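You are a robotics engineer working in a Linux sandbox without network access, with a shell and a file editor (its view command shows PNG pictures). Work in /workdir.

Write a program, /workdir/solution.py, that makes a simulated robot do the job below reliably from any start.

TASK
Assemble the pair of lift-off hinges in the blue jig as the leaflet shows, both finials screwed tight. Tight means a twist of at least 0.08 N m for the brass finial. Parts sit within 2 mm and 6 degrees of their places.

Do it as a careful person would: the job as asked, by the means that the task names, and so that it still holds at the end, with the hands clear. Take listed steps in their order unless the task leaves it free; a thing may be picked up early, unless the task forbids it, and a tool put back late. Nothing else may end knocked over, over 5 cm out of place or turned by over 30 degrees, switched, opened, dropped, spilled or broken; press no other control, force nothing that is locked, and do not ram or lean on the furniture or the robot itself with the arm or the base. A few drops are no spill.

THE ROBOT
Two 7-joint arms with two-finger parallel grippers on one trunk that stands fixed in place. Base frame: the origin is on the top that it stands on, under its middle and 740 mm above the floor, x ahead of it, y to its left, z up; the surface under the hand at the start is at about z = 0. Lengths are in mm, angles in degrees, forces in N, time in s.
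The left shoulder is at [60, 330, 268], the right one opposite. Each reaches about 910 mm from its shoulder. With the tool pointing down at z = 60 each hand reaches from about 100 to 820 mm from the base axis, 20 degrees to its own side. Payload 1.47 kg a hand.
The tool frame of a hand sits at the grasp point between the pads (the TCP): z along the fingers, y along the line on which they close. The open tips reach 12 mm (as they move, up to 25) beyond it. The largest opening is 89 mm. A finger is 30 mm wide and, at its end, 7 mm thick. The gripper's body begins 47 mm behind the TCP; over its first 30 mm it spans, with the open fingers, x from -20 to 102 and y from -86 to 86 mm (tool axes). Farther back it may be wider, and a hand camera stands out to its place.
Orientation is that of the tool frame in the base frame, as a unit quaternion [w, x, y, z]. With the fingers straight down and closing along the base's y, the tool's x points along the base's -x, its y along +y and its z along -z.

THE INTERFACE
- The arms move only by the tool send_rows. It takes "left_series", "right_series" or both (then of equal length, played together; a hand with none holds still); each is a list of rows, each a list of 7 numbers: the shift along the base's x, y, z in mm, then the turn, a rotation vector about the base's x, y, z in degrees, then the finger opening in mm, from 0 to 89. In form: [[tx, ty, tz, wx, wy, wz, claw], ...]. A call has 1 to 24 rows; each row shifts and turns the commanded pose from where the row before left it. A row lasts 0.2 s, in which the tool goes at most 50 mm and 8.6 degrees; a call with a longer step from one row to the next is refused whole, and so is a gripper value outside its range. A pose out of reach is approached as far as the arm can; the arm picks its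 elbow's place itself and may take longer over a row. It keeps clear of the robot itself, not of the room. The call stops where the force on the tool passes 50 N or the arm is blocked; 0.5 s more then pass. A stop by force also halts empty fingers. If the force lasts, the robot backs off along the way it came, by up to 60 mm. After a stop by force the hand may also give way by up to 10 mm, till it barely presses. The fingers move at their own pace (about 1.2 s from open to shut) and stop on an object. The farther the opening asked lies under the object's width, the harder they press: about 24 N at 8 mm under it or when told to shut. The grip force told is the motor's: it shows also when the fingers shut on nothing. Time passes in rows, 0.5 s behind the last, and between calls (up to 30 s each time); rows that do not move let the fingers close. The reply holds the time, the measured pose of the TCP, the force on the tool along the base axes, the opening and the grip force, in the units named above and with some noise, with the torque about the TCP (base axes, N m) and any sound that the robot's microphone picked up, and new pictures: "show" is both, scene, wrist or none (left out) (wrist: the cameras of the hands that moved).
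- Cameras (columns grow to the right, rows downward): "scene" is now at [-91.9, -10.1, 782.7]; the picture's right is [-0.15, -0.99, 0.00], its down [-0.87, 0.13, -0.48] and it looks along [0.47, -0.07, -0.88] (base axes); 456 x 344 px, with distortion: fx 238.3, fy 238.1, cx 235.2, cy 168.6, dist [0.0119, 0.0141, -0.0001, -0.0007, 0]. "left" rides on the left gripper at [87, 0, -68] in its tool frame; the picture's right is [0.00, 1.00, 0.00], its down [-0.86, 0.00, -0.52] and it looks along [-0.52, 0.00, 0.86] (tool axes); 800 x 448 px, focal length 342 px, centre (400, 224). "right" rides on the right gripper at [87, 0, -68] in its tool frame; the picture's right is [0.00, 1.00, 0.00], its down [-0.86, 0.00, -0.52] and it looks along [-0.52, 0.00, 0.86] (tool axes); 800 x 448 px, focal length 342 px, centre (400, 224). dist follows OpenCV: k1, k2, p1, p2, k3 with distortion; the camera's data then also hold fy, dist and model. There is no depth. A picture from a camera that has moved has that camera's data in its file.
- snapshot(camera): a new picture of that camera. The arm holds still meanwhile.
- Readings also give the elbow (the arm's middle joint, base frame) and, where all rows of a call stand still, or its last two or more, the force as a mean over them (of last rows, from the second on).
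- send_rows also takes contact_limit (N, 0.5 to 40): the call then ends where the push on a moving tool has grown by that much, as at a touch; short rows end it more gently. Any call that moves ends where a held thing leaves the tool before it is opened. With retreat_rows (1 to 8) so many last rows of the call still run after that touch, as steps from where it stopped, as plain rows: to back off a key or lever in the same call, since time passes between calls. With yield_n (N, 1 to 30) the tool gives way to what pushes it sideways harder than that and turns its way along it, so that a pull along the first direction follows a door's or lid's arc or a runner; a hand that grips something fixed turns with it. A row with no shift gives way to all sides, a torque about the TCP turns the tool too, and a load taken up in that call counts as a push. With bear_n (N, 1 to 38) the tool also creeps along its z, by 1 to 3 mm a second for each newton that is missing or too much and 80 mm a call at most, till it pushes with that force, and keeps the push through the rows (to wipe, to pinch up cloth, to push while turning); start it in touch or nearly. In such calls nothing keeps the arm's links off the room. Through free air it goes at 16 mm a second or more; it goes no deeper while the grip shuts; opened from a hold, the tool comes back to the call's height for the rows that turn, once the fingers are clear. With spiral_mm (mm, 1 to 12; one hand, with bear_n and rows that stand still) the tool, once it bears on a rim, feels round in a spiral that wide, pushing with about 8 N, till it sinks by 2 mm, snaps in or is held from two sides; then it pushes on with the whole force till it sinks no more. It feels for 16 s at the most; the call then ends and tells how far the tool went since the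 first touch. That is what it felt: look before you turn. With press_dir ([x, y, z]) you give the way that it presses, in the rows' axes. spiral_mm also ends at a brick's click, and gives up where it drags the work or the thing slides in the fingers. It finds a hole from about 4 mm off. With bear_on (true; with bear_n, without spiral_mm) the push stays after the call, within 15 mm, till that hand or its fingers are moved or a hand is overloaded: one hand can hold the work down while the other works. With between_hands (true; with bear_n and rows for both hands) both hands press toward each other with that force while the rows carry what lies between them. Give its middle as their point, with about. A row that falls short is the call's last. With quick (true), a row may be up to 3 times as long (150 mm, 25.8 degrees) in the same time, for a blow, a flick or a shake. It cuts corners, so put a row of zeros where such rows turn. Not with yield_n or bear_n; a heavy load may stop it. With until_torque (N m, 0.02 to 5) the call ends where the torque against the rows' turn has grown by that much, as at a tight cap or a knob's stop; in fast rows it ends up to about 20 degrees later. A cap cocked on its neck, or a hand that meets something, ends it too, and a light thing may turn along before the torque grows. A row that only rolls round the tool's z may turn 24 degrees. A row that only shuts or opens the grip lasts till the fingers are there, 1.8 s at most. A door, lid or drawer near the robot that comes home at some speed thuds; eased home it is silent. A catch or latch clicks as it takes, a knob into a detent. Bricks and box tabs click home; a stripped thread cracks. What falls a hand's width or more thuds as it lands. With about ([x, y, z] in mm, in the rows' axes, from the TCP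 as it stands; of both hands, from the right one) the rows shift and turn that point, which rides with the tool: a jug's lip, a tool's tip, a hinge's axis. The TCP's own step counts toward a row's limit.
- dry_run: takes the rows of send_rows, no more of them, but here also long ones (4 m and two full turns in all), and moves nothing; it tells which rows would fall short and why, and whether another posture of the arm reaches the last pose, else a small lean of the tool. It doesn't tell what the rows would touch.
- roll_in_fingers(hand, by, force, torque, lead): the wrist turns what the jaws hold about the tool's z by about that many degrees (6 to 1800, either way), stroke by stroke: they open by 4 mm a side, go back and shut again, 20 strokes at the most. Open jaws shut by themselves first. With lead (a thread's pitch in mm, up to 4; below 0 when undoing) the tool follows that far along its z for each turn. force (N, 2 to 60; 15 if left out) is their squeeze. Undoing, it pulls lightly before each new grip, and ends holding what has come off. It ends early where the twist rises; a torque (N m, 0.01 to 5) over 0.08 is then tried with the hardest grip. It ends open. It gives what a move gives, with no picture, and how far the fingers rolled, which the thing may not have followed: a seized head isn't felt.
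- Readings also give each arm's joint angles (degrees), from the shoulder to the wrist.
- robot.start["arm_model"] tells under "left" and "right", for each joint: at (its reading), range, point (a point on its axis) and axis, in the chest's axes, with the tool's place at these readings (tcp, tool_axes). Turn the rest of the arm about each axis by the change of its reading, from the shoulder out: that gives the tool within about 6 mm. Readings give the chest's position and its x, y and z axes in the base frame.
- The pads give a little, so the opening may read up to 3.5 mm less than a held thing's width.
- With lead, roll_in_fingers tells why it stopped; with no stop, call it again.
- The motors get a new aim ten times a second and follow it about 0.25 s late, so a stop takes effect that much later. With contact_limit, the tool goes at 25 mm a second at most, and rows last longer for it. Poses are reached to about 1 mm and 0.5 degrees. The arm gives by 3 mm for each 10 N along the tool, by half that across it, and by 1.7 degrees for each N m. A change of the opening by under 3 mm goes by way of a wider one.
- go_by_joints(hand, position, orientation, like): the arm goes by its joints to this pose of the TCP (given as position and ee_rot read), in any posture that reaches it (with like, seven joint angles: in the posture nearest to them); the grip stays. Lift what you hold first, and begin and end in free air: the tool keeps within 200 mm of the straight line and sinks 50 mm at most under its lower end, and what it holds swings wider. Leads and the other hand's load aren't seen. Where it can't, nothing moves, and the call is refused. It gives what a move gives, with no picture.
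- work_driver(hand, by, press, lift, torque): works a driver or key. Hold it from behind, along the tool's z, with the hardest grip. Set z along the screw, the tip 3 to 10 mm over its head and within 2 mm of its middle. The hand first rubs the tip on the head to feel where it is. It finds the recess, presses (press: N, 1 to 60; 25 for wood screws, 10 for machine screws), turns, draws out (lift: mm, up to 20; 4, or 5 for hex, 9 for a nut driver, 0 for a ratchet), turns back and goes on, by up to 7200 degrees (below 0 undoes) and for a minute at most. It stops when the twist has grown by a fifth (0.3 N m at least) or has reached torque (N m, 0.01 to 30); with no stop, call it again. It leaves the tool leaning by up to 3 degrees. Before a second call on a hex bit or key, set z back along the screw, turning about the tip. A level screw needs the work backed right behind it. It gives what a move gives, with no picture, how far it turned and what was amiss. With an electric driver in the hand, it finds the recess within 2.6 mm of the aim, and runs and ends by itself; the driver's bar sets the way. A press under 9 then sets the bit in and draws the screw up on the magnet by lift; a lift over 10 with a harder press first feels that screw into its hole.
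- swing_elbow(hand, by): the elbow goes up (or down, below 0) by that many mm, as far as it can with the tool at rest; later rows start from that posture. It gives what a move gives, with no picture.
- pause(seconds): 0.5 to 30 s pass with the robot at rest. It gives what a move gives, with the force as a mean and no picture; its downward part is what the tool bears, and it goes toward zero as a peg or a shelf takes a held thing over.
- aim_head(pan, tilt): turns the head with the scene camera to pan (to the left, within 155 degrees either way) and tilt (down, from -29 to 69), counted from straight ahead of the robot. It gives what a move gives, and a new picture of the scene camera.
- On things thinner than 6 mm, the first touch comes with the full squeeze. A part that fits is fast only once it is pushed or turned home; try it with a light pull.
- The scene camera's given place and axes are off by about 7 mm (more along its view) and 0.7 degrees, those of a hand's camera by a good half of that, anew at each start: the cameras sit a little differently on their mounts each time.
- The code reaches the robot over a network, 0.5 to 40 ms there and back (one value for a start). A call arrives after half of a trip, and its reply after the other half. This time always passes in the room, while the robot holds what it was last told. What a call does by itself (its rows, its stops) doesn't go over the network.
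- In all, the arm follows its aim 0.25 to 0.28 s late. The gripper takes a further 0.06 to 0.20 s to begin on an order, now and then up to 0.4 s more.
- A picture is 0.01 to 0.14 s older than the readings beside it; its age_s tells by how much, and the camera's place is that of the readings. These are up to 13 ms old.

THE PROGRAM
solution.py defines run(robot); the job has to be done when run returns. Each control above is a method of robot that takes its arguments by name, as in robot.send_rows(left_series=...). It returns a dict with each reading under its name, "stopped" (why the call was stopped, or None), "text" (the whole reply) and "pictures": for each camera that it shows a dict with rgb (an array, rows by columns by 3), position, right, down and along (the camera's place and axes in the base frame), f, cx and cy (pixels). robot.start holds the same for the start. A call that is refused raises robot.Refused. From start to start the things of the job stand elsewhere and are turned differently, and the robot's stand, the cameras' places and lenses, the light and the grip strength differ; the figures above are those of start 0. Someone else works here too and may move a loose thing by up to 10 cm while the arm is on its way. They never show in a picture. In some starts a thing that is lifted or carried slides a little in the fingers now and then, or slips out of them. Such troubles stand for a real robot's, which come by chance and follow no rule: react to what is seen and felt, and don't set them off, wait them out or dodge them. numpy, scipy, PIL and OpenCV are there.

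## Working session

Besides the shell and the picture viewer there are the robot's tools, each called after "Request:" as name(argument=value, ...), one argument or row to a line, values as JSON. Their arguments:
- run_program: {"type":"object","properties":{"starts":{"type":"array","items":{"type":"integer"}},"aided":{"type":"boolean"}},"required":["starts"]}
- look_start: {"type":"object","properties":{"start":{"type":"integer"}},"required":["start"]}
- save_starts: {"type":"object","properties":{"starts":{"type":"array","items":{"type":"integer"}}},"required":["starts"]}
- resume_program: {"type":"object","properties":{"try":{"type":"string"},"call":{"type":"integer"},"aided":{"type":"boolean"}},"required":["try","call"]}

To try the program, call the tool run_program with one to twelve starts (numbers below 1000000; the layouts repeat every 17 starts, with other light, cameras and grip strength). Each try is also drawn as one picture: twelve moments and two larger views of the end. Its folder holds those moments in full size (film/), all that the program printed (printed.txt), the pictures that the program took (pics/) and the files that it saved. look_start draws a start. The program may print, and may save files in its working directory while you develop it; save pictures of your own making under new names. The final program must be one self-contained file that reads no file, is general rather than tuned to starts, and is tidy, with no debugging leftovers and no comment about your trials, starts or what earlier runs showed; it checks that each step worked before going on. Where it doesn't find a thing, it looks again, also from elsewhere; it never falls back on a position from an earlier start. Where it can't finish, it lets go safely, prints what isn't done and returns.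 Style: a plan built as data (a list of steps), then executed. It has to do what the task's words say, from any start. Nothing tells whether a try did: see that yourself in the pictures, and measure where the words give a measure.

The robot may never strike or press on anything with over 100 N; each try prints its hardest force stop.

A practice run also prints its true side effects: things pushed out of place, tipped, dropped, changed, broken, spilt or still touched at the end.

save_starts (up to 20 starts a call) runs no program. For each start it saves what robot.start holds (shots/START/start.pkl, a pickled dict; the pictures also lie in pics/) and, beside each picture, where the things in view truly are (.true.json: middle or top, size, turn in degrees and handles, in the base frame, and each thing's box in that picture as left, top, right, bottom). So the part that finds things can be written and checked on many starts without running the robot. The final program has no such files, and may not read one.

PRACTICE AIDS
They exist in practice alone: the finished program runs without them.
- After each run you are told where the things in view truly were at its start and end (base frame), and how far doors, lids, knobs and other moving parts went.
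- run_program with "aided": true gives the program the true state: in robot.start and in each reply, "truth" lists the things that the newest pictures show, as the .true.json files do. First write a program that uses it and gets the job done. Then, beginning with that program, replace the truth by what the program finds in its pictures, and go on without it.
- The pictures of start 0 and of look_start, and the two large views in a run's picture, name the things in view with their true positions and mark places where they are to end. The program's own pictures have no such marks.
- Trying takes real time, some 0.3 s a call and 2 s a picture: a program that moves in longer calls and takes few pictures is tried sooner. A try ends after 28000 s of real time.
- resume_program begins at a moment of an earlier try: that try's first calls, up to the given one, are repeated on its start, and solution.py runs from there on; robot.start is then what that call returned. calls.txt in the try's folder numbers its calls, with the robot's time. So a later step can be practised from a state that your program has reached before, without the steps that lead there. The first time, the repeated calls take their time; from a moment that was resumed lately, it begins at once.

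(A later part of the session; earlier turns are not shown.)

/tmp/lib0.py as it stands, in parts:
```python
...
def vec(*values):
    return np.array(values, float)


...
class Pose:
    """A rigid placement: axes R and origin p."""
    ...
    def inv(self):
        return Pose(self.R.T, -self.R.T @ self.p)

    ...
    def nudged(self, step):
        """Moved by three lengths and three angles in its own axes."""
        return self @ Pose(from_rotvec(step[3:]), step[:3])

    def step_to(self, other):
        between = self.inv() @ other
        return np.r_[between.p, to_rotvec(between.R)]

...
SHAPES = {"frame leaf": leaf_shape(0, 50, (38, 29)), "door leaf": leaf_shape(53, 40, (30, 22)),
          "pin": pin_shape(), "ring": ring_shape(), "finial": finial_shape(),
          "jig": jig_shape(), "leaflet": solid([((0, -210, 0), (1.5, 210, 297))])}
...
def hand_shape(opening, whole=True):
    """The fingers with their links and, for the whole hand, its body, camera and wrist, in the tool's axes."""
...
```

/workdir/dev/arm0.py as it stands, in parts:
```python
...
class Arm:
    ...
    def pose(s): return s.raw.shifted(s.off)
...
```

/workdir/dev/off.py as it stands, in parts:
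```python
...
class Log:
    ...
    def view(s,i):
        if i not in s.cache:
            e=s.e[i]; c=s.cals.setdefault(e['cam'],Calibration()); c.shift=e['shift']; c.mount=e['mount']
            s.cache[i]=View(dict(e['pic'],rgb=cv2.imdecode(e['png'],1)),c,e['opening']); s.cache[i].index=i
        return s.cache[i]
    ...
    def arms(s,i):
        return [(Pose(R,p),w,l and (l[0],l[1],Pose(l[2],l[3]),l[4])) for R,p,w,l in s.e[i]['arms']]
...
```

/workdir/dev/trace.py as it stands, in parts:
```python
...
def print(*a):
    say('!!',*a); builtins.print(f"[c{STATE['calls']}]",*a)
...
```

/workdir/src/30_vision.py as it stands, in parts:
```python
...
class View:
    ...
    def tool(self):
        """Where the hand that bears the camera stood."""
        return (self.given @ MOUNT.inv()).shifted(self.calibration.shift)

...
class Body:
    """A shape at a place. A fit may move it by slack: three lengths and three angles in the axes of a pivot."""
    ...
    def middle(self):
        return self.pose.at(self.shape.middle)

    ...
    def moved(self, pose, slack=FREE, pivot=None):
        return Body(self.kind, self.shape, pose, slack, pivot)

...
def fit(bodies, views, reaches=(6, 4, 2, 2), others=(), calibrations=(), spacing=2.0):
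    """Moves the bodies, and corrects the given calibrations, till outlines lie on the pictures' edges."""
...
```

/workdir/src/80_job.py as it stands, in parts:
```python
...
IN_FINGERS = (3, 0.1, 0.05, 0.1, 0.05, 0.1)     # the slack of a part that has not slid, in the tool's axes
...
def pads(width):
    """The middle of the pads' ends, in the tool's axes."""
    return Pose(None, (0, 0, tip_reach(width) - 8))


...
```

```bash
cd /workdir; cat runs/021_start3/printed.txt | head -30; grep -n "slipped" runs/021_start3/trace.txt | head -3; n=$(grep -n "slipped" runs/021_start3/trace.txt | head -1 | cut -d: -f1); sed -n "$((n-30)),$((n+45))p" runs/021_start3/trace.txt | cut -c1-210
```

```text
[c201] seat: the left door leaf has slipped out of the left hand
[c374] seat: the left door leaf is nowhere to be seen
[c464] seat: the left door leaf is nowhere to be seen
[c554] seat: the left door leaf is nowhere to be seen
[c632] seat: the right arm fell short of its aim
[c688] seat: the left arm fell short of its aim
[c776] seat: the left door leaf is nowhere to be seen
[c866] seat: the left door leaf is nowhere to be seen
[c866] Not done: seat door leaf 1
calls 868 pictures 221 real 771 cpu 98
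265:!! seat: the left door leaf has slipped out of the left hand
  hinge aside [-0.4  0.3 -0. ] (0.0s)
   c178 r t245.6 n3 p[ 280.5 -131.3  144.8] y90 l22 e[ 0.9 -0.4  0.4] F[-0.5, -0.1, -0.6] w16.0 j7 -34 el566 7  
   c179 r t246.7 n3 p[ 280.4 -130.7  134.7] y90 l22 e[0.8 0.2 0.3] F[-0.7, -0.6, -0.3] w16.0 j7 -34 el566 7  
   c180 r t247.6 n2 p[ 279.7 -133.2  130.5] y90 l22 e[0.1 0.7 0.1] F[-0.2, 0.1, -1.0] w16.0 j7 -34 el566 7  
   c181 r t249.3 n6 p[ 279.8 -133.2  119.6] y90 l22 e[0.2 0.7 0.2] F[-0.3, 0.1, -0.8] w16.0 j7 -33 el568 10  
   c182 r t252.2 n12 p[ 279.9 -133.3   86.4] y90 l22 e[-0.1  0.9  0.5] F[0.2, -1.0, 2.5] w16.0 j7 -30 el565 10  
  short -0.0 off [-0.1  0.9 -0. ] (0.0s)
   c183 r t253.8 n1 p[ 280.  -133.5   85.4] y90 l22 e[-0.   0.7 -0.5] F[-0.3, -0.5, 0.8] w29.6 j7 -30 el566  
   c184 r t255.3 n5 p[ 280.4 -132.3  151.7] y90 l22 e[0.4 1.9 0.8] F[-0.4, -0.3, -0.2] w29.6 j7 -35 el563  
   c185 view 30
  hinge aside [-0.1  0.9 -0. ] (0.0s)
      judge [30] ring mid [ 279.8 -135.3   59.5] tilt 0.0 az -106 sup 0.82 merit 0.53 moved [-0.1 -0.  -0.5]
=== seat ['left door leaf'] c185 real 245
- take
   c186 r t257.9 n1 p[ 279.4 -132.5  157.2] y90 l22 e[-0.6  1.7  0.5] F[1.1, -0.6, -0.3] w29.6 j7 -36 el564  
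   c187 r t259.4 n1 p[ 279.4 -132.5  157.1] y90 l22 e[-0.6  1.7  0.4] F[0.2, 0.7, 0.0] w88.8 j7 -36 el564  
   c189 r t262.6 n13 p[ 278.5 -498.9  320.6] y90 l0 e[-1.5  1.2  0.6] F[-0.8, 0.5, -0.7] w88.8 j7 -97 el483  
   c191 l t263.9 n1 p[277.9 380.3 318.5] y90 l0 e[-2.1  0.3 -1.5] F[0.0, 0.2, 0.2] w60.1 j7 -86 el479  
   c192 l t267.7 n16 p[318.5  74.4  77.8] y190 l14 e[-1.5 -0.6 -0.3] F[0.4, -0.8, 0.2] w60.1 j7 40 el558  
   c193 view 31
      judge [31] door leaf mid [305.   72.6  18.7] tilt 103.6 az 9 sup 0.73 merit 0.70 moved [ 0.6  0.2 -0. ]
   c194 l t269.7 n6 p[319.6  74.1  51.2] y190 l13 e[-1.  -1.   0.1] F[-0.1, 0.1, 0.1] w60.1 j7 42 el554 7  
   c195 l t270.8 n3 p[321.3  75.1  39.1] y190 l14 e[ 0.7 -0.   0. ] F[-0.6, -0.5, -0.3] w60.1 j7 43 el549 7  
   c196 l t272.4 n5 p[321.3  75.   32.8] y190 l13 e[ 0.7 -0.1 -0.3] F[-0.8, -0.1, 0.4] w60.1 j7 43 el547 4  
  clasp left use 3 cost 0.78 hold [-62.   15.8  15.2] r[-75.9  64.7 -75.9]
   c197 l t274.2 n1 p[321.5  74.9  33. ] y190 l13 e[ 0.9 -0.2 -0.1] F[0.5, -0.3, 0.0] w47.7 j7 43 el547  
   c198 l t276.1 n7 p[321.1  74.8  68.2] y190 l14 e[ 0.5 -0.3  0.1] F[0.1, 0.7, -1.4] w47.7 j7 41 el557 20  
- set_down
   c201 l t280.1 n1 p[375.4 132.2 154.6] y176 l7 e[-1.9 -3.9 -0.4] F[0.0, 0.2, 0.2] w29.9 j7 18 el564  
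   c201 l t280.1 n11 p[375.4 132.2 154.6] y176 l7 e[-66.6 -68.2 106.3] F[0.0, 0.2, 0.2] w29.9 j7 18 el564  
!! seat: the left door leaf has slipped out of the left hand
- find left door leaf
   c202 l t281.0 n2 p[374.8 132.4 194.4] y176 l7 e[-2.5 -3.7  0.2] F[-0.2, 0.1, -0.7] w29.9 j7 17 el565  
   c203 l t282.8 n1 p[375.  132.4 194.5] y176 l7 e[-2.3 -3.7  0.3] F[-0.1, 0.0, -0.3] w88.3 j7 17 el565  
   c205 l t284.7 n6 p[343.4 142.5 230. ] y149 l0 e[-1.3 -4.3  0. ] F[0.2, 0.2, 0.5] w88.3 j7 -8 el551  
   c206 view 32
   c208 l t288.1 n14 p[361.8 134.9 230.1] y239 l15 e[-1.6 -3.5  0.1] F[-0.8, -0.9, -0.5] w88.3 j7 66 el556  
   c209 view 33
   c212 l t294.2 n25 p[359.7 131.  229.8] y60 l15 e[-1.6 -3.7 -0.2] F[-0.4, 0.8, -0.6] w88.3 j7 -78 el558  
   c213 view 34
      judge [33, 34, 32] door leaf mid [362.7 137.3 138.7] tilt 97.2 az -2 sup 0.09 merit 0.05 moved [ 0.3  0.7 -0.2]
      spot [308.  73.  20.] [32, 33] door leaf mid [305.9  71.   19. ] tilt 102.8 az -19 sup 0.73 merit 0.73
  recognise True door leaf mid [305.9  71.   19. ] tilt 102.8 az -19 | true [306.0, 71.0, 18.0] yaw 74.0 tilt 103 (1.4s)
- take
   c215 l t298.3 n1 p[359.7 131.  229.7] y60 l15 e[-1.6 -3.7 -0.3] F[-0.2, 0.0, -0.4] w59.6 j7 -78 el558  
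   c216 l t302.0 n16 p[326.6  58.7  78.6] y161 l3 e[-2.6 -5.2  0. ] F[0.3, -1.5, 0.4] w59.6 j7 22 el564  
   c217 view 35
      judge [35] door leaf mid [305.9  71.3  19. ] tilt 102.8 az -20 sup 0.71 merit 0.70 moved [0.1 0.3 0. ]
   c218 l t304.0 n6 p[326.5  58.9  51. ] y161 l3 e[-2.7 -5.  -0.6] F[0.2, 0.4, -0.6] w59.6 j7 27 el558 7  
   c219 l t305.1 n3 p[329.2  63.4  39.4] y162 l3 e[ 0.  -0.5 -0.2] F[0.0, -0.3, 0.1] w59.6 j7 29 el556 7  
   c220 l t306.9 n6 p[328.6  63.   31.6] y162 l3 e[-0.6 -0.9  1. ] F[-0.7, 0.3, 0.6] w59.6 j7 31 el557 4  
  clasp left use 3 cost 1.46 hold [-72.4  15.6  -2.5] r[-65.6  53.1 -85.5]
   c221 l t308.7 n1 p[329.3  62.5  32.7] y162 l3 e[ 0.1 -1.4  2.1] F[-0.1, 0.7, 2.9] w47.3 j7 31 el557  
   c222 l t310.8 n8 p[329.6  63.3  66.2] y162 l3 e[ 0.4 -0.6  0.6] F[-0.2, 1.4, -1.3] w47.3 j7 23 el565 20  
- set_down
   c224 l t314.3 n11 p[450.6 199.2  54.8] y161 l16 e[0.2 0.6 3.7] F[-0.5, -0.2, -1.1] w47.5 j7 -7 el560  
   c225 l t315.8 n5 p[450.4 197.7  34.1] y161 l16 e[-0.  -0.9  2. ] F[-0.5, -0.5, -1.1] w47.5 j7 -3 el551 3  
   c226 l t317.8 n16 p[450.7 197.8  27.4] y161 l16 e[ 0.3 -0.8 11.3] F[0.3, -0.5, -0.4] w47.5 j7 -2 el549 2.5 TOUCH 
   c227 l t318.9 n1 p[450.7 197.8  27.4] y161 l16 e[0. 0. 0.] F[1.0, 0.7, -0.8] w61.6 j7 -2 el549  
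   c228 l t320.9 n7 p[450.4 197.8  62.3] y161 l16 e[-0.3  0.  -0.1] F[-0.1, -0.3, 0.2] w61.6 j7 -7 el559 7  
- find left door leaf
   c229 l t322.2 n4 p[449.  196.5 153.2] y161 l16 e[-1.7 -1.3  0.1] F[0.2, 0.1, -0.7] w61.6 j7 -11 el565  
   c230 l t323.5 n1 p[449.3 196.3 152.9] y161 l16 e[-1.4 -1.5 -0.2] F[0.4, -0.7, -0.5] w88.7 j7 -11 el564  
   c232 l t325.4 n6 p[412.  214.5 100.9] y150 l0 e[-0.9  0.2  0.9] F[0.8, 0.3, -0.4] w88.7 j7 -15 el564  
   c233 view 36
   c235 l t329.2 n16 p[432.8 206.5  99.5] y240 l15 e[ 1.1  0.3 -0.5] F[-0.6, 0.3, 0.0] w88.7 j7 58 el559  
   c236 view 37
   c239 l t335.8 n27 p[429.9 200.   99.4] y60 l15 e[ 0.7 -2.  -0.6] F[-0.9, -0.2, 0.0] w88.7 j7 -77 el561  
   c240 view 38
      judge [37, 38, 36] door leaf mid [432.  203.9   5.8] tilt 90.2 az -19 sup 0.66 merit 0.64 moved [ 1.5 -0.2 -2.7]
      spot [436. 202.  12.] [37, 36, 38] door leaf mid [431.9 203.8   5.4] tilt 90.1 az -19 sup 0.71 merit 0.70
  recognise True door leaf mid [431.9 203.8   5.4] tilt 90.1 az -19 | true [432.0, 204.0, 5.0] yaw 71.0 tilt 90 (1.5s)
- take
   c242 l t339.4 n1 p[429.5 200.1  98.4] y60 l15 e[ 0.3 -1.9 -1.6] F[0.5, 0.3, -0.3] w43.7 j7 -77 el561  
   c243 l t343.3 n17 p[411.  216.4  69.8] y161 l1 e[ 0.1 -3.1  0.1] F[0.2, 0.0, 0.3] w43.7 j7 -2 el559  
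   c244 view 39
```

```bash
cd /workdir; n=$(grep -n "c244 view 39" runs/021_start3/trace.txt | head -1 | cut -d: -f1); sed -n "$((n)),$((n+110))p" runs/021_start3/trace.txt | grep -v "view [0-9]*$" | cut -c1-230
```

```text
      judge [39] door leaf mid [432.1 203.9   5.4] tilt 90.1 az -19 sup 0.64 merit 0.62 moved [ 0.1  0.1 -0. ]
   c245 l t345.2 n6 p[411.1 218.5  42.8] y161 l0 e[ 0.1 -1.1  0.1] F[0.3, -0.3, -0.3] w43.7 j7 1 el559 7  
   c246 l t346.3 n3 p[411.5 219.6  30.6] y161 l0 e[ 0.5  0.  -0.1] F[0.3, 0.3, -0.1] w43.7 j7 2 el556 7  
   c247 l t348.0 n6 p[411.5 218.3  23.8] y161 l0 e[ 0.5 -1.3  2.1] F[0.2, -0.2, 0.3] w43.7 j7 4 el554 4 TOUCH 
   c248 l t348.7 n1 p[410.4 218.4  24.8] y161 l0 e[-1.1  0.1 -0.2] F[-0.2, 0.1, 0.2] w43.7 j7 3 el554  
  clasp left use 1 cost 0.48 hold [-25.   23.8  16.7] r[-76.1  64.6 -76.1]
   c249 l t350.0 n1 p[410.5 218.5  25. ] y161 l0 e[-1.   0.2  0. ] F[-0.2, -0.1, 0.5] w31.1 j7 3 el554  
   c250 l t351.9 n7 p[411.5 218.7  59.9] y161 l0 e[ 0.   0.4 -0.1] F[-0.4, 0.0, -2.1] w31.1 j7 -1 el560 20  
- hand_over
   c253 l t356.6 n20 p[325.8  20.1 220.4] y50 l45 e[-0.6  1.  -0.6] F[0.2, -1.1, -1.3] w31.1 j7 -125 el566  
   c254 r t358.3 n1 p[ 278.8 -498.9  320.5] y90 l0 e[-1.2  1.2  0.5] F[-0.3, 0.3, 0.2] w23.8 j7 -97 el482  
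   c256 r t361.4 n13 p[236.6 -84.2 325.7] y49 l45 e[-2.3  1.4 -0.5] F[0.1, 0.1, -0.1] w23.8 j7 -86 el383  
  hold before [-24.9  23.8  16.9] r[-75.9  64.5 -76.2]
  hold after  [-24.9  24.   17.1] r[-76.   64.7 -76.1] [40, 41] -> 0.7224389544639992 gap [ 0.4  0.3 -0.2] door leaf mid [299.2   1.  224.1] tilt 45.1 az -130 | true [299.0, 1.0, 224.0] yaw -46.0 tilt 45 (0.5s)
   c259 l t362.8 n1 p[325.8  20.1 220.5] y50 l45 e[-0.6  1.  -0.5] F[0.3, 0.2, -1.1] w31.1 j7 -125 el566  
   c260 r t364.1 n4 p[261.9 -56.1 291.2] y49 l45 e[-0.3  2.5 -0. ] F[0.6, 0.4, 0.4] w23.8 j7 -86 el444  
  hold before [-24.9  24.   17.1] r[-76.   64.7 -76.1]
  hold after  [-24.9  24.1  17. ] r[-76.   64.6 -76.3] [42, 43, 41] -> 0.7318518060891199 gap [ 0.4  0.2 -0.2] door leaf mid [299.2   1.  224.2] tilt 45.2 az -130 | true [299.0, 1.0, 224.0] yaw -46.0 tilt 45 (0.7s)
   c263 l t365.6 n1 p[325.8  20.1 220.5] y50 l45 e[-0.6  1.  -0.5] F[-0.1, -0.6, -1.2] w31.1 j7 -125 el566  
   c264 r t367.1 n5 p[270.6 -46.7 277.2] y49 l45 e[-0.7  1.2  0.3] F[0.0, 1.4, 0.0] w23.8 j7 -87 el469 7  
   c265 r t368.8 n6 p[284.4 -30.1 255.8] y49 l45 e[-0.5  1.5  0. ] F[0.2, -0.2, 0.2] w23.8 j7 -87 el502 7  
  clasp right use 0 cost 0.00 hold [26.  -0.  96.5] r[  0. 180.   0.]
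   c266 r t370.1 n1 p[284.3 -30.2 255.6] y49 l45 e[-0.6  1.4 -0.2] F[-0.8, 0.1, 0.1] w2.8 j7 -87 el502  
   c267 l t371.6 n1 p[326.   20.2 220.6] y50 l45 e[-0.4  1.1 -0.4] F[0.4, 0.6, 0.0] w45.1 j7 -125 el566  
   c268 l t373.3 n6 p[354.4  52.1 264.4] y50 l45 e[0.6 0.4 1.1] F[-0.5, 0.6, -0.3] w45.1 j7 -124 el566  
  hold before [24.3 -0.  96. ] r[  0.  179.8  -0. ]
  hold after  [23.7 -0.2 96.2] r[  0.5 179.5   0.1] [44, 45] -> 0.6640664659871367 gap [0.  0.1 0. ] door leaf mid [299.6   0.8 224.2] tilt 45.4 az -130 | true [299.0, 1.0, 224.0] yaw -47.0 tilt 45 (0.5s)
   c271 l t375.4 n1 p[354.1  51.7 263.9] y50 l45 e[0.3 0.  0.6] F[-0.1, 0.5, -0.1] w88.7 j7 -124 el566  
   c273 l t378.2 n11 p[279.9 379.1 319.7] y90 l0 e[-0.1 -0.9 -0.3] F[0.7, -0.1, 0.8] w88.7 j7 -102 el492  
- carry_to_station
   c275 r t380.9 n11 p[279.  -27.1 172. ] y90 l1 e[-1.1  1.6  1. ] F[-0.1, 1.1, -0.3] w2.8 j7 -44 el562  
  hold before [23.7 -0.2 96.2] r[  0.5 179.5   0.1]
  hold after  [24.7 -0.2 96.2] r[  0.5 179.5   0. ] [46] -> 0.5590423558648387 gap [-0.1 -0.1  0. ] door leaf mid [279.1 -17.3 126.1] tilt 0.4 az -114 | true [279.0, -19.0, 124.0] yaw -91.0 tilt 2 (0.0s)
  hinge aside [-0.1  0.2 -0. ] (0.0s)
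   c277 r t382.2 n3 p[279.6 -31.6 158.5] y90 l1 e[-0.3  0.8  0.5] F[-0.1, 1.0, 0.4] w2.8 j7 -44 el562 7  
   c278 r t383.3 n3 p[279.5 -31.5 148.2] y90 l0 e[-0.4  0.9  0.2] F[-0.1, -0.3, -0.1] w2.8 j7 -43 el563 7  
   c279 r t384.0 n1 p[280.1 -28.8 144.4] y90 l0 e[0.2 0.6 0.4] F[-0.5, -0.6, -0.5] w2.8 j7 -43 el565 7  
   c280 r t385.7 n6 p[279.8 -28.8 132. ] y90 l0 e[-0.1  0.6 -1. ] F[-0.1, 0.9, 0.2] w2.8 j7 -42 el562 10  
   c281 r t387.4 n10 p[279.9 -28.2 125.1] y91 l0 e[-0.2  1.4 19.6] F[-0.5, 0.9, 0.9] w2.8 j7 -42 el564 10 TOUCH 
  short 19.1 off [-0.2  1.4 19.1] (0.0s)
   c282 r t389.0 n1 p[279.8 -28.4 125. ] y90 l1 e[-0.1 -0.2 -0.1] F[0.4, 0.1, -0.8] w16.8 j7 -42 el564  
   c283 r t390.5 n5 p[279.2 -29.6 189.7] y90 l1 e[-0.7 -1.4 -0.4] F[-1.1, 0.2, 0.5] w16.8 j7 -45 el562  
  hinge aside [-0.7  0.1  0. ] (0.0s)
      judge [47] door leaf mid [279.5 -20.   63.5] tilt 0.0 az -53 sup 0.64 merit 0.55 moved [ 0.1 -0.1  3.5]
- find left door leaf
   c285 r t392.5 n1 p[279.5 -29.2 189.8] y90 l1 e[-0.4 -1.  -0.3] F[-0.4, 0.0, -0.7] w88.6 j7 -45 el562  
   c287 r t394.9 n8 p[253.8 -66.1  99.5] y120 l20 e[ 0.5 -0.7 -0.5] F[0.8, -0.7, 0.2] w88.6 j7 -36 el554  
   c290 r t398.5 n15 p[289.2 -25.6 165.7] y210 l15 e[ 0.9 -0.5  0.7] F[-0.1, 0.8, -0.1] w88.6 j7 58 el561  
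   c293 r t403.5 n22 p[274.8 -10.9 165.1] y59 l15 e[0.4 0.4 0.1] F[-0.6, 0.7, 0.1] w88.6 j7 -55 el566  
  hinge aside [-0.3  0.1  0. ] (0.1s)
      judge [48, 50, 49] door leaf mid [279.7 -20.8  64.5] tilt 1.3 az 78 sup 0.39 merit 0.32 moved [ 0.2 -0.8  1.1]
      judge [48, 50, 49] door leaf mid [279.6 -20.8  60.2] tilt 1.5 az 76 sup 0.38 merit 0.31 moved [-0.2 -0.8  0.2]
  recognise False door leaf mid [279.5 -20.   63.5] tilt 0.0 az -53 | true [280.0, -21.0, 77.0] yaw -90.0 tilt 3 (1.1s)
   c296 r t408.3 n15 p[ 279.8 -499.7  320. ] y90 l0 e[-0.2  0.4  0. ] F[-1.1, 0.0, 0.3] w88.6 j7 -107 el504  
   c298 l t410.1 n6 p[246.4 294.5 279.9] y90 l25 e[-0.7 -0.6 -0.1] F[-0.3, -0.3, 0.8] w88.7 j7 -103 el461  
   c301 l t412.4 n9 p[285.4  77.5 176. ] y50 l12 e[-0.1 -0.7  1. ] F[0.0, 0.4, 0.5] w88.7 j7 -107 el553  
   c304 l t415.7 n13 p[243.6 172.9 169. ] y135 l10 e[ 0.1 -0.8 -1. ] F[-0.5, 0.5, 0.3] w88.7 j7 -36 el420  
   c307 l t417.9 n8 p[192.8 130.8 278.1] y180 l15 e[ 1.   0.9 -1.9] F[-0.4, -0.6, -0.5] w88.7 j7 14 el337  
   c310 l t420.2 n7 p[211.9 -22.6 259.3] y215 l15 e[-1.  -0.5 -0.7] F[-0.2, -0.5, 0.6] w88.7 j7 66 el422  
   c313 l t422.4 n8 p[249.3 185.1 190.1] y255 l20 e[ 1.  -0.6  0.1] F[-0.1, 0.8, 0.4] w88.7 j7 78 el366  
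   c316 l t427.6 n23 p[279.7 380.4 318.9] y90 l0 e[-0.3  0.4 -1.1] F[0.2, 0.0, -0.5] w88.7 j7 -85 el481  
   c318 r t429.4 n6 p[ 239.8 -434.8  281.2] y89 l25 e[-0.1  0.5  1.2] F[-0.1, -0.8, 0.2] w88.6 j7 -111 el484  
   c321 r t431.8 n9 p[ 284.9 -218.   174.5] y49 l12 e[-0.5  0.5 -0.5] F[-0.4, 0.4, 0.4] w88.6 j7 -112 el530  
   c324 r t434.9 n13 p[ 289.3 -314.   169.5] y135 l10 e[-0.3 -0.1 -0.5] F[-0.4, -0.1, 0.6] w88.6 j7 -52 el466  
   c327 r t437.1 n8 p[ 302.1 -269.9  279.4] y180 l15 e[ 0.9  0.2 -0.6] F[0.4, -0.2, -0.9] w88.6 j7 -5 el431  
   c330 r t439.1 n7 p[ 211.2 -118.6  260.9] y214 l15 e[-1.6 -0.6  0.9] F[0.0, -0.3, 0.5] w88.6 j7 48 el357  
   c333 r t441.3 n8 p[ 261.  -325.5  188.6] y255 l20 e[-0.1  0.4 -1.4] F[0.3, 0.2, 0.5] w88.6 j7 54 el333  
  recognise False door leaf mid [279.5 -20.   63.5] tilt 0.0 az -53 | true [280.0, -21.0, 77.0] yaw -90.0 tilt 3 (1.6s)
   c336 r t448.1 n23 p[ 279.4 -499.8  319.3] y90 l0 e[-0.6  0.3 -0.7] F[-0.1, -0.1, 0.3] w88.6 j7 -109 el513  
   c338 l t450.1 n7 p[267.6 288.9 279.5] y65 l25 e[-0.2 -0.1 -0.5] F[-0.1, 0.3, 0.5] w88.7 j7 -103 el480  
   c341 l t452.6 n9 p[292.1  69.1 174. ] y25 l12 e[ 0.3 -0.9 -1. ] F[0.3, 0.3, 0.5] w88.7 j7 -117 el564  
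   c344 l t455.8 n13 p[243.8 177.9 168.7] y110 l10 e[ 0.3 -0.3 -1.3] F[0.4, -0.5, 0.6] w88.7 j7 -40 el473  
   c347 l t458.0 n8 p[212.4 136.9 278.7] y155 l15 e[ 0.6 -0.8 -1.3] F[0.1, -0.3, 0.1] w88.7 j7 9 el425  
   c350 l t460.0 n7 p[208.8 -14.7 258.6] y190 l15 e[-0.6 -1.  -1.4] F[0.3, 0.3, -0.5] w88.7 j7 54 el485  
   c353 l t462.3 n8 p[230.8 193.9 187.5] y230 l20 e[ 0.  -0.9 -2.5] F[0.5, -0.1, -0.4] w88.7 j7 70 el392  
   c356 l t467.0 n20 p[279.5 379.6 318.1] y90 l0 e[-0.5 -0.4 -1.9] F[-0.9, -0.4, -0.3] w88.7 j7 -74 el459  
   c358 r t468.9 n7 p[ 266.7 -428.9  278.9] y65 l25 e[-0.8  0.3 -1.1] F[-0.1, 0.2, -0.4] w88.6 j7 -132 el518  
   c361 r t471.4 n9 p[ 290.2 -207.8  173.9] y25 l12 e[-1.5  2.4 -1.1] F[-0.1, -0.5, -0.5] w88.6 j7 -133 el544  
   c364 r t474.6 n13 p[ 271.  -317.7  169.1] y110 l10 e[-1.2  0.7 -0.9] F[0.0, -0.7, -0.1] w88.6 j7 -76 el462  
```

```bash
cd /workdir; for r in 018_start0 019_start0 019_start1 021_start0 021_start1 021_start2 021_start3; do echo "== $r"; grep "hold after" runs/$r/trace.txt | sed 's/hold after//; s/gap \[[^]]*\]//; s/\(-> 0\...\)[0-9]*/\1/; s/([0-9.]*s)//' | cut -c1-190 | grep -v "\[[0-9]*, [0-9]*.*\] ->" | head -10; done
```

```text
== 018_start0
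    [29.4  0.  96.9] r[  -0.  -179.9   -0. ] [14] -> 0.77  frame leaf mid [329.6  18.4 105.4] tilt 0.2 az 43 | true [330.0, 18.0, 105.0] yaw 90.0 tilt 0 
    [28.1  0.1 96.5] r[ -0.1 179.8   0.1] [17] -> 0.69  frame leaf mid [ 331.  -158.4  108.4] tilt 0.1 az -68 | true [331.0, -158.0, 108.0] yaw -90.0 tilt 0 
    [-1.   0.  81.4] r[  0.  179.9  -0. ] [20] -> 0.64  pin mid [330.6  -5.3 125.3] tilt 0.2 az -141 | true [330.0, -5.0, 126.0] yaw -135.0 tilt 0 
    [-0.6  0.1 80.8] r[ -0.  180.   -0.1] [23] -> 0.60  pin mid [ 330.3 -137.2  124.5] tilt 0.2 az -78 | true [330.0, -137.0, 125.0] yaw -15.0 tilt 0 
== 019_start0
    [30.3  0.1 96.7] r[   0.  -179.8   -0. ] [14] -> 0.80  frame leaf mid [329.3  17.9 105.7] tilt 0.2 az 91 | true [329.0, 18.0, 106.0] yaw 90.0 tilt 0 
    [28.3 -0.1 96.6] r[ -0.1 180.    0.1] [17] -> 0.78  frame leaf mid [ 330.5 -157.6  108.3] tilt 0.1 az -70 | true [330.0, -158.0, 108.0] yaw -90.0 tilt 0 
    [-0.9  0.1 81.6] r[  0.  180.   -0.1] [20] -> 0.65  pin mid [330.6  -5.8 125.1] tilt 0.2 az 101 | true [331.0, -5.0, 123.0] yaw -135.0 tilt 1 
    [ 0.4  0.1 80.9] r[ -0.  179.8  -0. ] [23] -> 0.69  pin mid [ 330.  -135.3  125.6] tilt 0.1 az -144 | true [330.0, -136.0, 125.0] yaw -14.0 tilt 0 
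    [ 0.4 -0.  26.4] r[  -0.  -179.9   -0. ] [26] -> 0.62  ring mid [330.6  -4.6 130.6] tilt 0.5 az -171 | true [331.0, -4.0, 131.0] yaw -158.0 tilt 0 
    [ 0.1 -0.  26.3] r[  -0.  -179.6   -0. ] [29] -> 0.76  ring mid [ 330.3 -137.4  129.8] tilt 0.3 az 90 | true [330.0, -137.0, 130.0] yaw -29.0 tilt 0 
    [27.2 -0.  97.1] r[   0.2 -179.6   -0.1] [41] -> 0.76  door leaf mid [331.3 -21.1 126.9] tilt 0.4 az 135 | true [331.0, -21.0, 126.0] yaw -90.0 tilt 1 
    [ 1.1 -0.  33.9] r[  -0.  -179.8   -0. ] [48] -> 0.78  finial mid [329.4  -1.6 153.1] tilt 0.3 az 51 | true [329.0, -2.0, 153.0] yaw 156.0 tilt 0 
    [-0.9  0.  34. ] r[  0.  179.9  -0. ] [53] -> 0.73  finial mid [ 329.1 -136.   153.5] tilt 0.3 az -7 | true [329.0, -136.0, 153.0] yaw 78.0 tilt 0 
    [-0.9  0.  34. ] r[  0.  179.9  -0. ] [54] -> 0.71  finial mid [ 328.4 -137.7  151.7] tilt 0.2 az -91 | true [329.0, -137.0, 151.0] yaw 78.0 tilt 0 
== 019_start1
    [28.5 -0.1 96.9] r[ -0.  179.8   0. ] [14] -> 0.82  frame leaf mid [280.1  65.9 108.7] tilt 0.4 az 93 | true [280.0, 66.0, 108.0] yaw 90.0 tilt 0 
    [28.7  0.1 96.6] r[ -0.  179.8  -0.1] [17] -> 0.77  frame leaf mid [ 280.2 -106.6  108.6] tilt 0.4 az -127 | true [280.0, -107.0, 108.0] yaw -90.0 tilt 0 
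    [-0.6  0.  80.7] r[ -0.  179.7   0. ] [20] -> 0.77  pin mid [279.9  45.2 125.2] tilt 0.2 az 64 | true [280.0, 45.0, 125.0] yaw -135.0 tilt 0 
    [ 0.3 -0.  80.8] r[  -0.  -179.9   -0. ] [27] -> 0.77  pin mid [280.2 -88.7 124.4] tilt 0.3 az 105 | true [280.0, -88.0, 125.0] yaw -75.0 tilt 0 
== 021_start0
    [29.8  0.2 97. ] r[  0.  179.9  -0. ] [14] -> 0.69  frame leaf mid [329.2  17.4 106.1] tilt 0.1 az 80 | true [330.0, 19.0, 103.0] yaw 90.0 tilt 2 
    [29.4  0.2 97. ] r[  0.  179.9   0. ] [15] -> 0.68  frame leaf mid [328.4  18.7 107.6] tilt 0.1 az -97 | true [329.0, 21.0, 105.0] yaw 90.0 tilt 3 
    [29.5  0.2 97. ] r[  0.1 179.9   0.1] [16] -> 0.69  frame leaf mid [328.7  15.2 108.3] tilt 0.1 az 179 | true [328.0, 17.0, 105.0] yaw 90.0 tilt 3 
    [29.5  0.1 97. ] r[  0.1 179.9   0.2] [17] -> 0.69  frame leaf mid [329.3  18.3 106.7] tilt 0.5 az -61 | true [329.0, 20.0, 104.0] yaw 90.0 tilt 4 
    [29.5  0.1 97. ] r[  0.1 179.9   0.2] [18] -> 0.69  frame leaf mid [330.1  17.9 107.1] tilt 0.5 az -76 | true [330.0, 20.0, 104.0] yaw 90.0 tilt 4 
    [29.4  0.  97. ] r[  0.2 179.9   0.2] [19] -> 0.70  frame leaf mid [327.5  16.7 109.1] tilt 0.3 az -123 | true [328.0, 18.0, 106.0] yaw 90.0 tilt 3 
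    [29.4  0.  97. ] r[  0.2 179.9   0.3] [20] -> 0.69  frame leaf mid [330.4  19.1 107.5] tilt 0.1 az -177 | true [330.0, 21.0, 105.0] yaw 90.0 tilt 3 
    [29.3 -0.  97. ] r[  0.2 179.9   0.3] [21] -> 0.70  frame leaf mid [330.   16.6 107.8] tilt 0.5 az -116 | true [330.0, 18.0, 105.0] yaw 90.0 tilt 4 
== 021_start1
    [29.   0.2 97.3] r[ -0.  179.8  -0.1] [14] -> 0.85  frame leaf mid [279.5  65.2 108.4] tilt 0.2 az 2 | true [279.0, 65.0, 108.0] yaw 90.0 tilt 0 
    [29.5 -0.2 96.7] r[  0.1 179.9  -0.1] [17] -> 0.74  frame leaf mid [ 279.8 -106.5  108.9] tilt 0.4 az -171 | true [280.0, -107.0, 109.0] yaw -90.0 tilt 0 
    [-0.1  0.  79.6] r[ -0.  179.8  -0. ] [20] -> 0.73  pin mid [279.1  45.8 125.9] tilt 0.4 az -153 | true [279.0, 46.0, 126.0] yaw -135.0 tilt 0 
    [11.5 -0.  81.1] r[  -0.  -168.1   -0. ] [23] -> 0.77  pin mid [279.4 -87.2 124.7] tilt 0.4 az -150 | true [279.0, -87.0, 125.0] yaw 15.0 tilt 0 
    [11.2  0.  27.5] r[   0. -158.    0.] [26] -> 0.73  ring mid [279.2  46.5 130.9] tilt 0.2 az -34 | true [279.0, 46.0, 131.0] yaw 27.0 tilt 0 
    [11.1 -0.  28.1] r[  -0.  -158.1   -0. ] [29] -> 0.81  ring mid [280.3 -85.2 131.6] tilt 0.3 az -87 | true [280.0, -85.0, 131.0] yaw -71.0 tilt 1 
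    [25.8 -0.1 96. ] r[   0.3 -179.9    0.2] [38] -> 0.74  door leaf mid [280.4  29.3 123.3] tilt 0.1 az 107 | true [281.0, 30.0, 123.0] yaw -90.0 tilt 1 
    [26.   0.2 94.7] r[ -0.1 179.8  -0.1] [51] -> 0.76  door leaf mid [279.4 -71.3 124. ] tilt 0.0 az -107 | true [279.0, -72.0, 123.0] yaw 90.0 tilt 1 
    [-0.2 -0.  33.8] r[  -0.  -179.8   -0. ] [62] -> 0.76  finial mid [279.2  45.1 152.7] tilt 0.1 az -91 | true [279.0, 45.0, 152.0] yaw -134.0 tilt 1 
    [ 0.  -0.  33.9] r[  0.  179.9   0. ] [67] -> 0.71  finial mid [279.1 -86.2 153.1] tilt 0.2 az -57 | true [279.0, -86.0, 153.0] yaw 74.0 tilt 0 
== 021_start2
    [29.3 -0.3 95.6] r[  0.1 179.6   0. ] [18] -> 0.90  frame leaf mid [329.5  18.  105. ] tilt 0.3 az 173 | true [329.0, 19.0, 105.0] yaw 90.0 tilt 0 
    [28.6 -0.2 96.8] r[  0.  179.6   0.1] [21] -> 0.82  frame leaf mid [ 329.5 -156.4  107.7] tilt 0.0 az -155 | true [330.0, -157.0, 108.0] yaw -90.0 tilt 0 
    [-1.1 -0.  80.5] r[  -0. -180.   -0.] [24] -> 0.78  pin mid [330.4  -3.5 125.1] tilt 0.4 az -162 | true [330.0, -3.0, 125.0] yaw -135.0 tilt 0 
    [-1.8  0.  79.9] r[  -0. -180.    0.] [27] -> 0.61  pin mid [ 330.8 -135.1  126.1] tilt 0.2 az -4 | true [331.0, -135.0, 126.0] yaw -16.0 tilt 0 
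    [ 6.8 -0.  28. ] r[  -0. -168.   -0.] [30] -> 0.70  ring mid [332.1  -5.9 130.5] tilt 0.6 az 133 | true [332.0, -5.0, 130.0] yaw 150.0 tilt 2 
    [ 6.4  0.  27.6] r[   0.  -167.9    0. ] [33] -> 0.83  ring mid [ 329.9 -135.4  129.8] tilt 0.4 az -52 | true [330.0, -135.0, 130.0] yaw -42.0 tilt 0 
    [25.4 -0.3 96.7] r[ -0.5 179.8   0.2] [46] -> 0.83  door leaf mid [330.7 -20.5 124.1] tilt 0.2 az -54 | true [331.0, -20.0, 124.0] yaw -90.0 tilt 0 
    [26.3 -0.4 96. ] r[   0.1 -179.8    0. ] [55] -> 0.83  door leaf mid [ 329.3 -120.3  123.4] tilt 0.4 az -88 | true [329.0, -120.0, 123.0] yaw 90.0 tilt 0 
    [ 0.7 -0.1 34. ] r[  -0.  -179.8   -0. ] [74] -> 0.71  finial mid [330.7  -4.6 153.2] tilt 0.3 az -60 | true [331.0, -4.0, 153.0] yaw 124.0 tilt 0 
    [ 0.5  0.  34.7] r[   0.  -179.8    0. ] [83] -> 0.72  finial mid [ 329.7 -137.9  151.6] tilt 0.2 az 137 | true [329.0, -138.0, 151.0] yaw 130.0 tilt 0 
== 021_start3
    [28.4 -0.1 95.9] r[  0.  179.7  -0.1] [14] -> 0.66  frame leaf mid [279.3  15.8 107.9] tilt 0.3 az 50 | true [279.0, 16.0, 108.0] yaw 90.0 tilt 0 
    [28.6 -0.2 96.6] r[ -0.1 179.9   0.1] [17] -> 0.76  frame leaf mid [ 278.7 -157.1  108.6] tilt 0.3 az 141 | true [279.0, -157.0, 109.0] yaw -90.0 tilt 0 
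    [ 0.3 -0.1 78.8] r[  0.  179.9   0. ] [20] -> 0.52  pin mid [279.3  -4.4 124.9] tilt 0.3 az -17 | true [279.0, -4.0, 125.0] yaw -135.0 tilt 0 
    [11.5 -0.  81.6] r[   0.  -167.9   -0. ] [23] -> 0.75  pin mid [ 281.3 -135.1  124.2] tilt 0.2 az -39 | true [281.0, -134.0, 125.0] yaw -30.0 tilt 0 
    [-0.8  0.  26.3] r[  0.  179.6  -0. ] [26] -> 0.55  ring mid [282.4  -5.4 129.7] tilt 0.3 az 90 | true [282.0, -5.0, 130.0] yaw -156.0 tilt 0 
    [ 9.1 -0.  28. ] r[  -0.  -158.3   -0. ] [29] -> 0.82  ring mid [ 280.7 -136.4  131.9] tilt 0.3 az -163 | true [281.0, -135.0, 132.0] yaw -5.0 tilt 0 
    [24.7 -0.2 96.2] r[  0.5 179.5   0. ] [46] -> 0.55  door leaf mid [279.1 -17.3 126.1] tilt 0.4 az -114 | true [279.0, -19.0, 124.0] yaw -91.0 tilt 2 
```

```bash
cd /workdir; cat > dev/f1.py <<'E'
import sys; sys.path.insert(0,'/workdir/dev')
from off import *
import re
for run in sys.argv[1:]:
    L=Log(run); print('==',run)
    for line in open(f'/workdir/runs/{run}/trace.txt'):
        m=re.search(r'hold after .*\] \[(\d+)\] ->',line)
        if not m: continue
        i=int(m.group(1)); v=L.view(i)
        a=[a for a in L.arms(i) if a[2]][0]; pose,w,(kind,side,hold,use)=a
        body=Body(kind,SHAPES[kind],Pose()); pivot=v.tool@pads(w); screens=[Body('hand',hand_shape(round(w),False),v.tool)]
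        out=[]
        for slack in (IN_FINGERS,(3,.3,3,.3,4,.3)):
            bs=[]
            for x,z,t in [(0,0,0)]+[(x,z,t) for x in(0,) for z in (0,2,4) for t in (0,-3,3)][1:]*(slack is not IN_FINGERS):
                s=pivot.nudged(vec(x,0,z,0,t,0)); b=body.moved(s@pivot.inv()@v.tool@hold,slack,s); fit([b],[v],(6,4,2,2),screens,spacing=1.5); bs.append(b)
            b=max(bs,key=lambda b:b.support+.02*(b is bs[0])); st=pivot.step_to(b.pose@(v.tool@hold).inv()@pivot)
            out.append(f"x{st[0]:5.1f} z{st[2]:5.1f} t{st[4]:5.1f} s{b.support:.2f}")
        b=body.moved(pose@v.tool.inv()@b.pose)
        print(i,f'{kind:10}',' | '.join(out),b.middle.round(1),line.split('| true')[1][:45])
E
python3 dev/f1.py 019_start0 021_start0 021_start1 021_start2 021_start3
```

```text
== 019_start0
14 frame leaf x  0.1 z -0.0 t -0.0 s0.81 | x  0.8 z -1.2 t -0.3 s0.81 [329.3  17.4 106.9]  [329.0, 18.0, 106.0] yaw 90.0 tilt 0 (0.0s)

17 frame leaf x  0.0 z -0.0 t  0.0 s0.79 | x  0.0 z -0.0 t  0.1 s0.79 [ 330.5 -157.6  108.3]  [330.0, -158.0, 108.0] yaw -90.0 tilt 0 (0.0
20 pin        x  0.0 z -0.0 t  0.0 s0.65 | x  0.2 z  2.3 t  3.2 s0.73 [330.5  -7.5 122.8]  [331.0, -5.0, 123.0] yaw -135.0 tilt 1 (0.0s
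23 pin        x  0.2 z  0.0 t -0.0 s0.70 | x -1.1 z  1.3 t  0.4 s0.74 [ 330.  -136.4  124.3]  [330.0, -136.0, 125.0] yaw -14.0 tilt 0 (0.0
26 ring       x  0.4 z  0.0 t -0.0 s0.63 | x -2.4 z  2.9 t -2.9 s0.81 [330.5  -1.4 127.7]  [331.0, -4.0, 131.0] yaw -158.0 tilt 0 (0.0s
29 ring       x -0.6 z  0.0 t -0.0 s0.76 | x -1.5 z  1.1 t -1.4 s0.80 [ 330.3 -138.5  128.7]  [330.0, -137.0, 130.0] yaw -29.0 tilt 0 (0.0
41 door leaf  x -0.2 z  0.0 t -0.0 s0.77 | x -0.4 z  0.2 t  0.1 s0.78 [331.4 -21.3 126.7]  [331.0, -21.0, 126.0] yaw -90.0 tilt 1 (0.0s
48 finial     x  0.2 z  0.0 t -0.0 s0.79 | x  0.8 z -0.6 t -2.6 s0.85 [329.4  -2.1 153.7]  [329.0, -2.0, 153.0] yaw 156.0 tilt 0 (0.0s)
53 finial     x -0.5 z  0.0 t -0.0 s0.73 | x -0.9 z  0.6 t -1.7 s0.79 [ 329.1 -136.5  152.9]  [329.0, -136.0, 153.0] yaw 78.0 tilt 0 (0.1s
54 finial     x  0.0 z  0.0 t -0.0 s0.71 | x -0.4 z  0.7 t -1.7 s0.77 [ 328.4 -138.3  151.1]  [329.0, -137.0, 151.0] yaw 78.0 tilt 0 (0.0s
55 finial     x -0.0 z  0.0 t -0.0 s0.72 | x -0.4 z  0.6 t -1.6 s0.75 [ 329.9 -138.7  151.2]  [330.0, -138.0, 151.0] yaw 78.0 tilt 0 (0.0s
56 finial     x -0.0 z  0.0 t -0.0 s0.70 | x -0.3 z  0.5 t -1.8 s0.74 [ 329.7 -137.4  152.8]  [330.0, -137.0, 153.0] yaw 78.0 tilt 0 (0.0s
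57 finial     x  0.0 z  0.0 t -0.0 s0.73 | x -0.3 z  0.6 t -1.8 s0.78 [ 329.3 -138.   151.6]  [329.0, -137.0, 152.0] yaw 78.0 tilt 0 (0.0s
58 finial     x  0.0 z  0.0 t -0.0 s0.71 | x -0.5 z  0.7 t -1.8 s0.76 [ 329.2 -137.6  151. ]  [329.0, -137.0, 151.0] yaw 78.0 tilt 0 (0.0s
59 finial     x -0.0 z  0.0 t -0.0 s0.70 | x -0.5 z  0.7 t -1.9 s0.75 [ 331.2 -138.3  152.9]  [331.0, -137.0, 153.0] yaw 78.0 tilt 0 (0.0s
60 finial     x  0.0 z  0.0 t -0.0 s0.72 | x -0.4 z  0.6 t -1.7 s0.76 [ 329.3 -138.   151.9]  [329.0, -137.0, 152.0] yaw 78.0 tilt 0 (0.0s
== 021_start0
14 frame leaf x  0.5 z  0.0 t -0.0 s0.69 | x  1.2 z  0.8 t -2.8 s0.81 [329.1  18.2 104.9]  [330.0, 19.0, 103.0] yaw 90.0 tilt 2 (0.0s)

15 frame leaf x -0.3 z  0.0 t -0.0 s0.69 | x  0.9 z -0.1 t -3.4 s0.80 [328.4  19.3 107.3]  [329.0, 21.0, 105.0] yaw 90.0 tilt 3 (0.0s)

16 frame leaf x  0.0 z  0.0 t -0.0 s0.70 | x  0.8 z  1.1 t -3.4 s0.82 [328.7  16.3 106.8]  [328.0, 17.0, 105.0] yaw 90.0 tilt 3 (0.0s)

17 frame leaf x  0.0 z  0.0 t -0.0 s0.69 | x  1.0 z  0.7 t -3.5 s0.80 [329.3  19.2 105.5]  [329.0, 20.0, 104.0] yaw 90.0 tilt 4 (0.0s)

18 frame leaf x -0.0 z  0.0 t -0.0 s0.69 | x  1.0 z  0.7 t -3.5 s0.81 [330.   18.8 105.9]  [330.0, 20.0, 104.0] yaw 90.0 tilt 4 (0.0s)

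19 frame leaf x -0.1 z  0.0 t -0.0 s0.71 | x  1.1 z  0.0 t -3.3 s0.79 [327.5  17.3 108.6]  [328.0, 18.0, 106.0] yaw 90.0 tilt 3 (0.0s)

20 frame leaf x -0.0 z  0.0 t -0.0 s0.69 | x  1.1 z  0.2 t -3.3 s0.79 [330.3  19.7 106.9]  [330.0, 21.0, 105.0] yaw 90.0 tilt 3 (0.0s)

21 frame leaf x -0.1 z  0.0 t -0.0 s0.71 | x  1.1 z  0.2 t -3.4 s0.80 [330.   17.3 107.1]  [330.0, 18.0, 105.0] yaw 90.0 tilt 4 (0.0s)

== 021_start1
14 frame leaf x  0.0 z -0.0 t -0.0 s0.86 | x  0.3 z -0.4 t -0.2 s0.87 [279.5  65.  108.8]  [279.0, 65.0, 108.0] yaw 90.0 tilt 0 (0.0s)

17 frame leaf x  0.5 z  0.0 t -0.0 s0.74 | x -0.4 z  1.7 t  0.3 s0.81 [ 279.9 -107.3  107.2]  [280.0, -107.0, 109.0] yaw -90.0 tilt 0 (0.0
20 pin        x -0.5 z -0.0 t  0.0 s0.74 | x -0.6 z  0.1 t  0.1 s0.74 [279.   45.8 125.8]  [279.0, 46.0, 126.0] yaw -135.0 tilt 0 (0.0s
23 pin        x -0.4 z  0.0 t -0.0 s0.78 | x -0.7 z -0.0 t  0.4 s0.78 [279.4 -87.3 124.8]  [279.0, -87.0, 125.0] yaw 15.0 tilt 0 (0.0s)
26 ring       x -0.2 z  0.0 t -0.0 s0.74 | x -0.5 z  0.0 t -2.7 s0.78 [279.2  47.2 130.7]  [279.0, 46.0, 131.0] yaw 27.0 tilt 0 (0.0s)

29 ring       x -0.2 z  0.0 t  0.0 s0.82 | x -0.9 z  1.0 t  0.6 s0.85 [280.1 -86.1 131. ]  [280.0, -85.0, 131.0] yaw -71.0 tilt 1 (0.0s
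38 door leaf  x  0.1 z -0.0 t  0.0 s0.74 | x  1.0 z -0.4 t  0.8 s0.80 [280.2  30.7 123.9]  [281.0, 30.0, 123.0] yaw -90.0 tilt 1 (0.0s)
51 door leaf  x -0.0 z -0.0 t  0.0 s0.76 | x  0.3 z  0.2 t  0.7 s0.81 [279.3 -71.9 123.9]  [279.0, -72.0, 123.0] yaw 90.0 tilt 1 (0.0s)
62 finial     x -0.4 z  0.0 t -0.0 s0.76 | x -0.4 z  0.1 t -2.4 s0.82 [279.2  45.2 152.6]  [279.0, 45.0, 152.0] yaw -134.0 tilt 1 (0.0s
67 finial     x -0.2 z  0.0 t -0.0 s0.71 | x -0.7 z  0.8 t -1.3 s0.80 [279.  -86.8 152.3]  [279.0, -86.0, 153.0] yaw 74.0 tilt 0 (0.0s)
== 021_start2
18 frame leaf x  0.3 z  0.0 t -0.0 s0.90 | x  0.2 z  0.3 t -0.1 s0.92 [329.5  18.1 104.7]  [329.0, 19.0, 105.0] yaw 90.0 tilt 0 (0.0s)

21 frame leaf x  0.0 z  0.0 t -0.0 s0.82 | x -0.0 z  0.3 t -0.2 s0.83 [ 329.5 -156.5  107.4]  [330.0, -157.0, 108.0] yaw -90.0 tilt 0 (0.0
24 pin        x -0.6 z  0.0 t -0.0 s0.79 | x  0.7 z -1.1 t -1.0 s0.80 [330.5  -4.3 126.3]  [330.0, -3.0, 125.0] yaw -135.0 tilt 0 (0.0s
27 pin        x -0.5 z -0.0 t  0.0 s0.61 | x -0.8 z  0.2 t  0.1 s0.63 [ 330.9 -135.3  125.9]  [331.0, -135.0, 126.0] yaw -16.0 tilt 0 (0.0
30 ring       x  0.4 z -0.0 t  0.0 s0.71 | x -0.8 z  1.6 t  0.3 s0.80 [332.4  -4.5 129.3]  [332.0, -5.0, 130.0] yaw 150.0 tilt 2 (0.0s)
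33 ring       x -0.3 z  0.0 t  0.0 s0.83 | x -1.0 z  0.9 t  0.7 s0.84 [ 329.9 -136.2  129.2]  [330.0, -135.0, 130.0] yaw -42.0 tilt 0 (0.0
46 door leaf  x -0.1 z -0.0 t  0.0 s0.83 | x  0.6 z -0.9 t -0.2 s0.84 [330.6 -20.  125. ]  [331.0, -20.0, 124.0] yaw -90.0 tilt 0 (0.0s
55 door leaf  x  0.1 z -0.0 t  0.0 s0.84 | x  0.4 z  0.2 t  0.5 s0.86 [ 329.3 -120.8  123.3]  [329.0, -120.0, 123.0] yaw 90.0 tilt 0 (0.0s
74 finial     x  0.0 z  0.0 t -0.0 s0.72 | x  0.5 z -0.4 t -2.0 s0.86 [330.9  -4.9 153.6]  [331.0, -4.0, 153.0] yaw 124.0 tilt 0 (0.0s)
83 finial     x -0.6 z  0.0 t -0.0 s0.72 | x -0.6 z  0.1 t -0.8 s0.74 [ 329.7 -138.   151.5]  [329.0, -138.0, 151.0] yaw 130.0 tilt 0 (0.0
== 021_start3
14 frame leaf x -0.3 z  0.0 t -0.0 s0.66 | x -0.2 z  0.2 t -0.2 s0.70 [279.4  15.9 107.7]  [279.0, 16.0, 108.0] yaw 90.0 tilt 0 (0.0s)

17 frame leaf x -0.1 z -0.0 t -0.0 s0.77 | x -0.3 z  0.1 t  0.2 s0.78 [ 278.6 -157.2  108.5]  [279.0, -157.0, 109.0] yaw -90.0 tilt 0 (0.0
20 pin        x -0.3 z -0.0 t  0.0 s0.53 | x -0.4 z -0.0 t -0.0 s0.62 [279.7  -4.3 125. ]  [279.0, -4.0, 125.0] yaw -135.0 tilt 0 (0.0s
23 pin        x -0.4 z -0.0 t  0.0 s0.75 | x -0.5 z  0.0 t  0.4 s0.75 [ 281.3 -135.1  124.1]  [281.0, -134.0, 125.0] yaw -30.0 tilt 0 (0.0
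26 ring       x  0.2 z  0.0 t -0.0 s0.55 | x -3.2 z  3.6 t -3.2 s0.75 [282.7  -1.7 126.1]  [282.0, -5.0, 130.0] yaw -156.0 tilt 0 (0.0s
29 ring       x -0.8 z  0.0 t  0.0 s0.82 | x -1.6 z  0.9 t  0.3 s0.88 [ 280.5 -137.3  131.4]  [281.0, -135.0, 132.0] yaw -5.0 tilt 0 (0.0s
46 door leaf  x  1.0 z  0.0 t  0.0 s0.56 | x  0.7 z  1.8 t -2.1 s0.78 [279.2 -18.7 124. ]  [279.0, -19.0, 124.0] yaw -91.0 tilt 2 (0.0s
```

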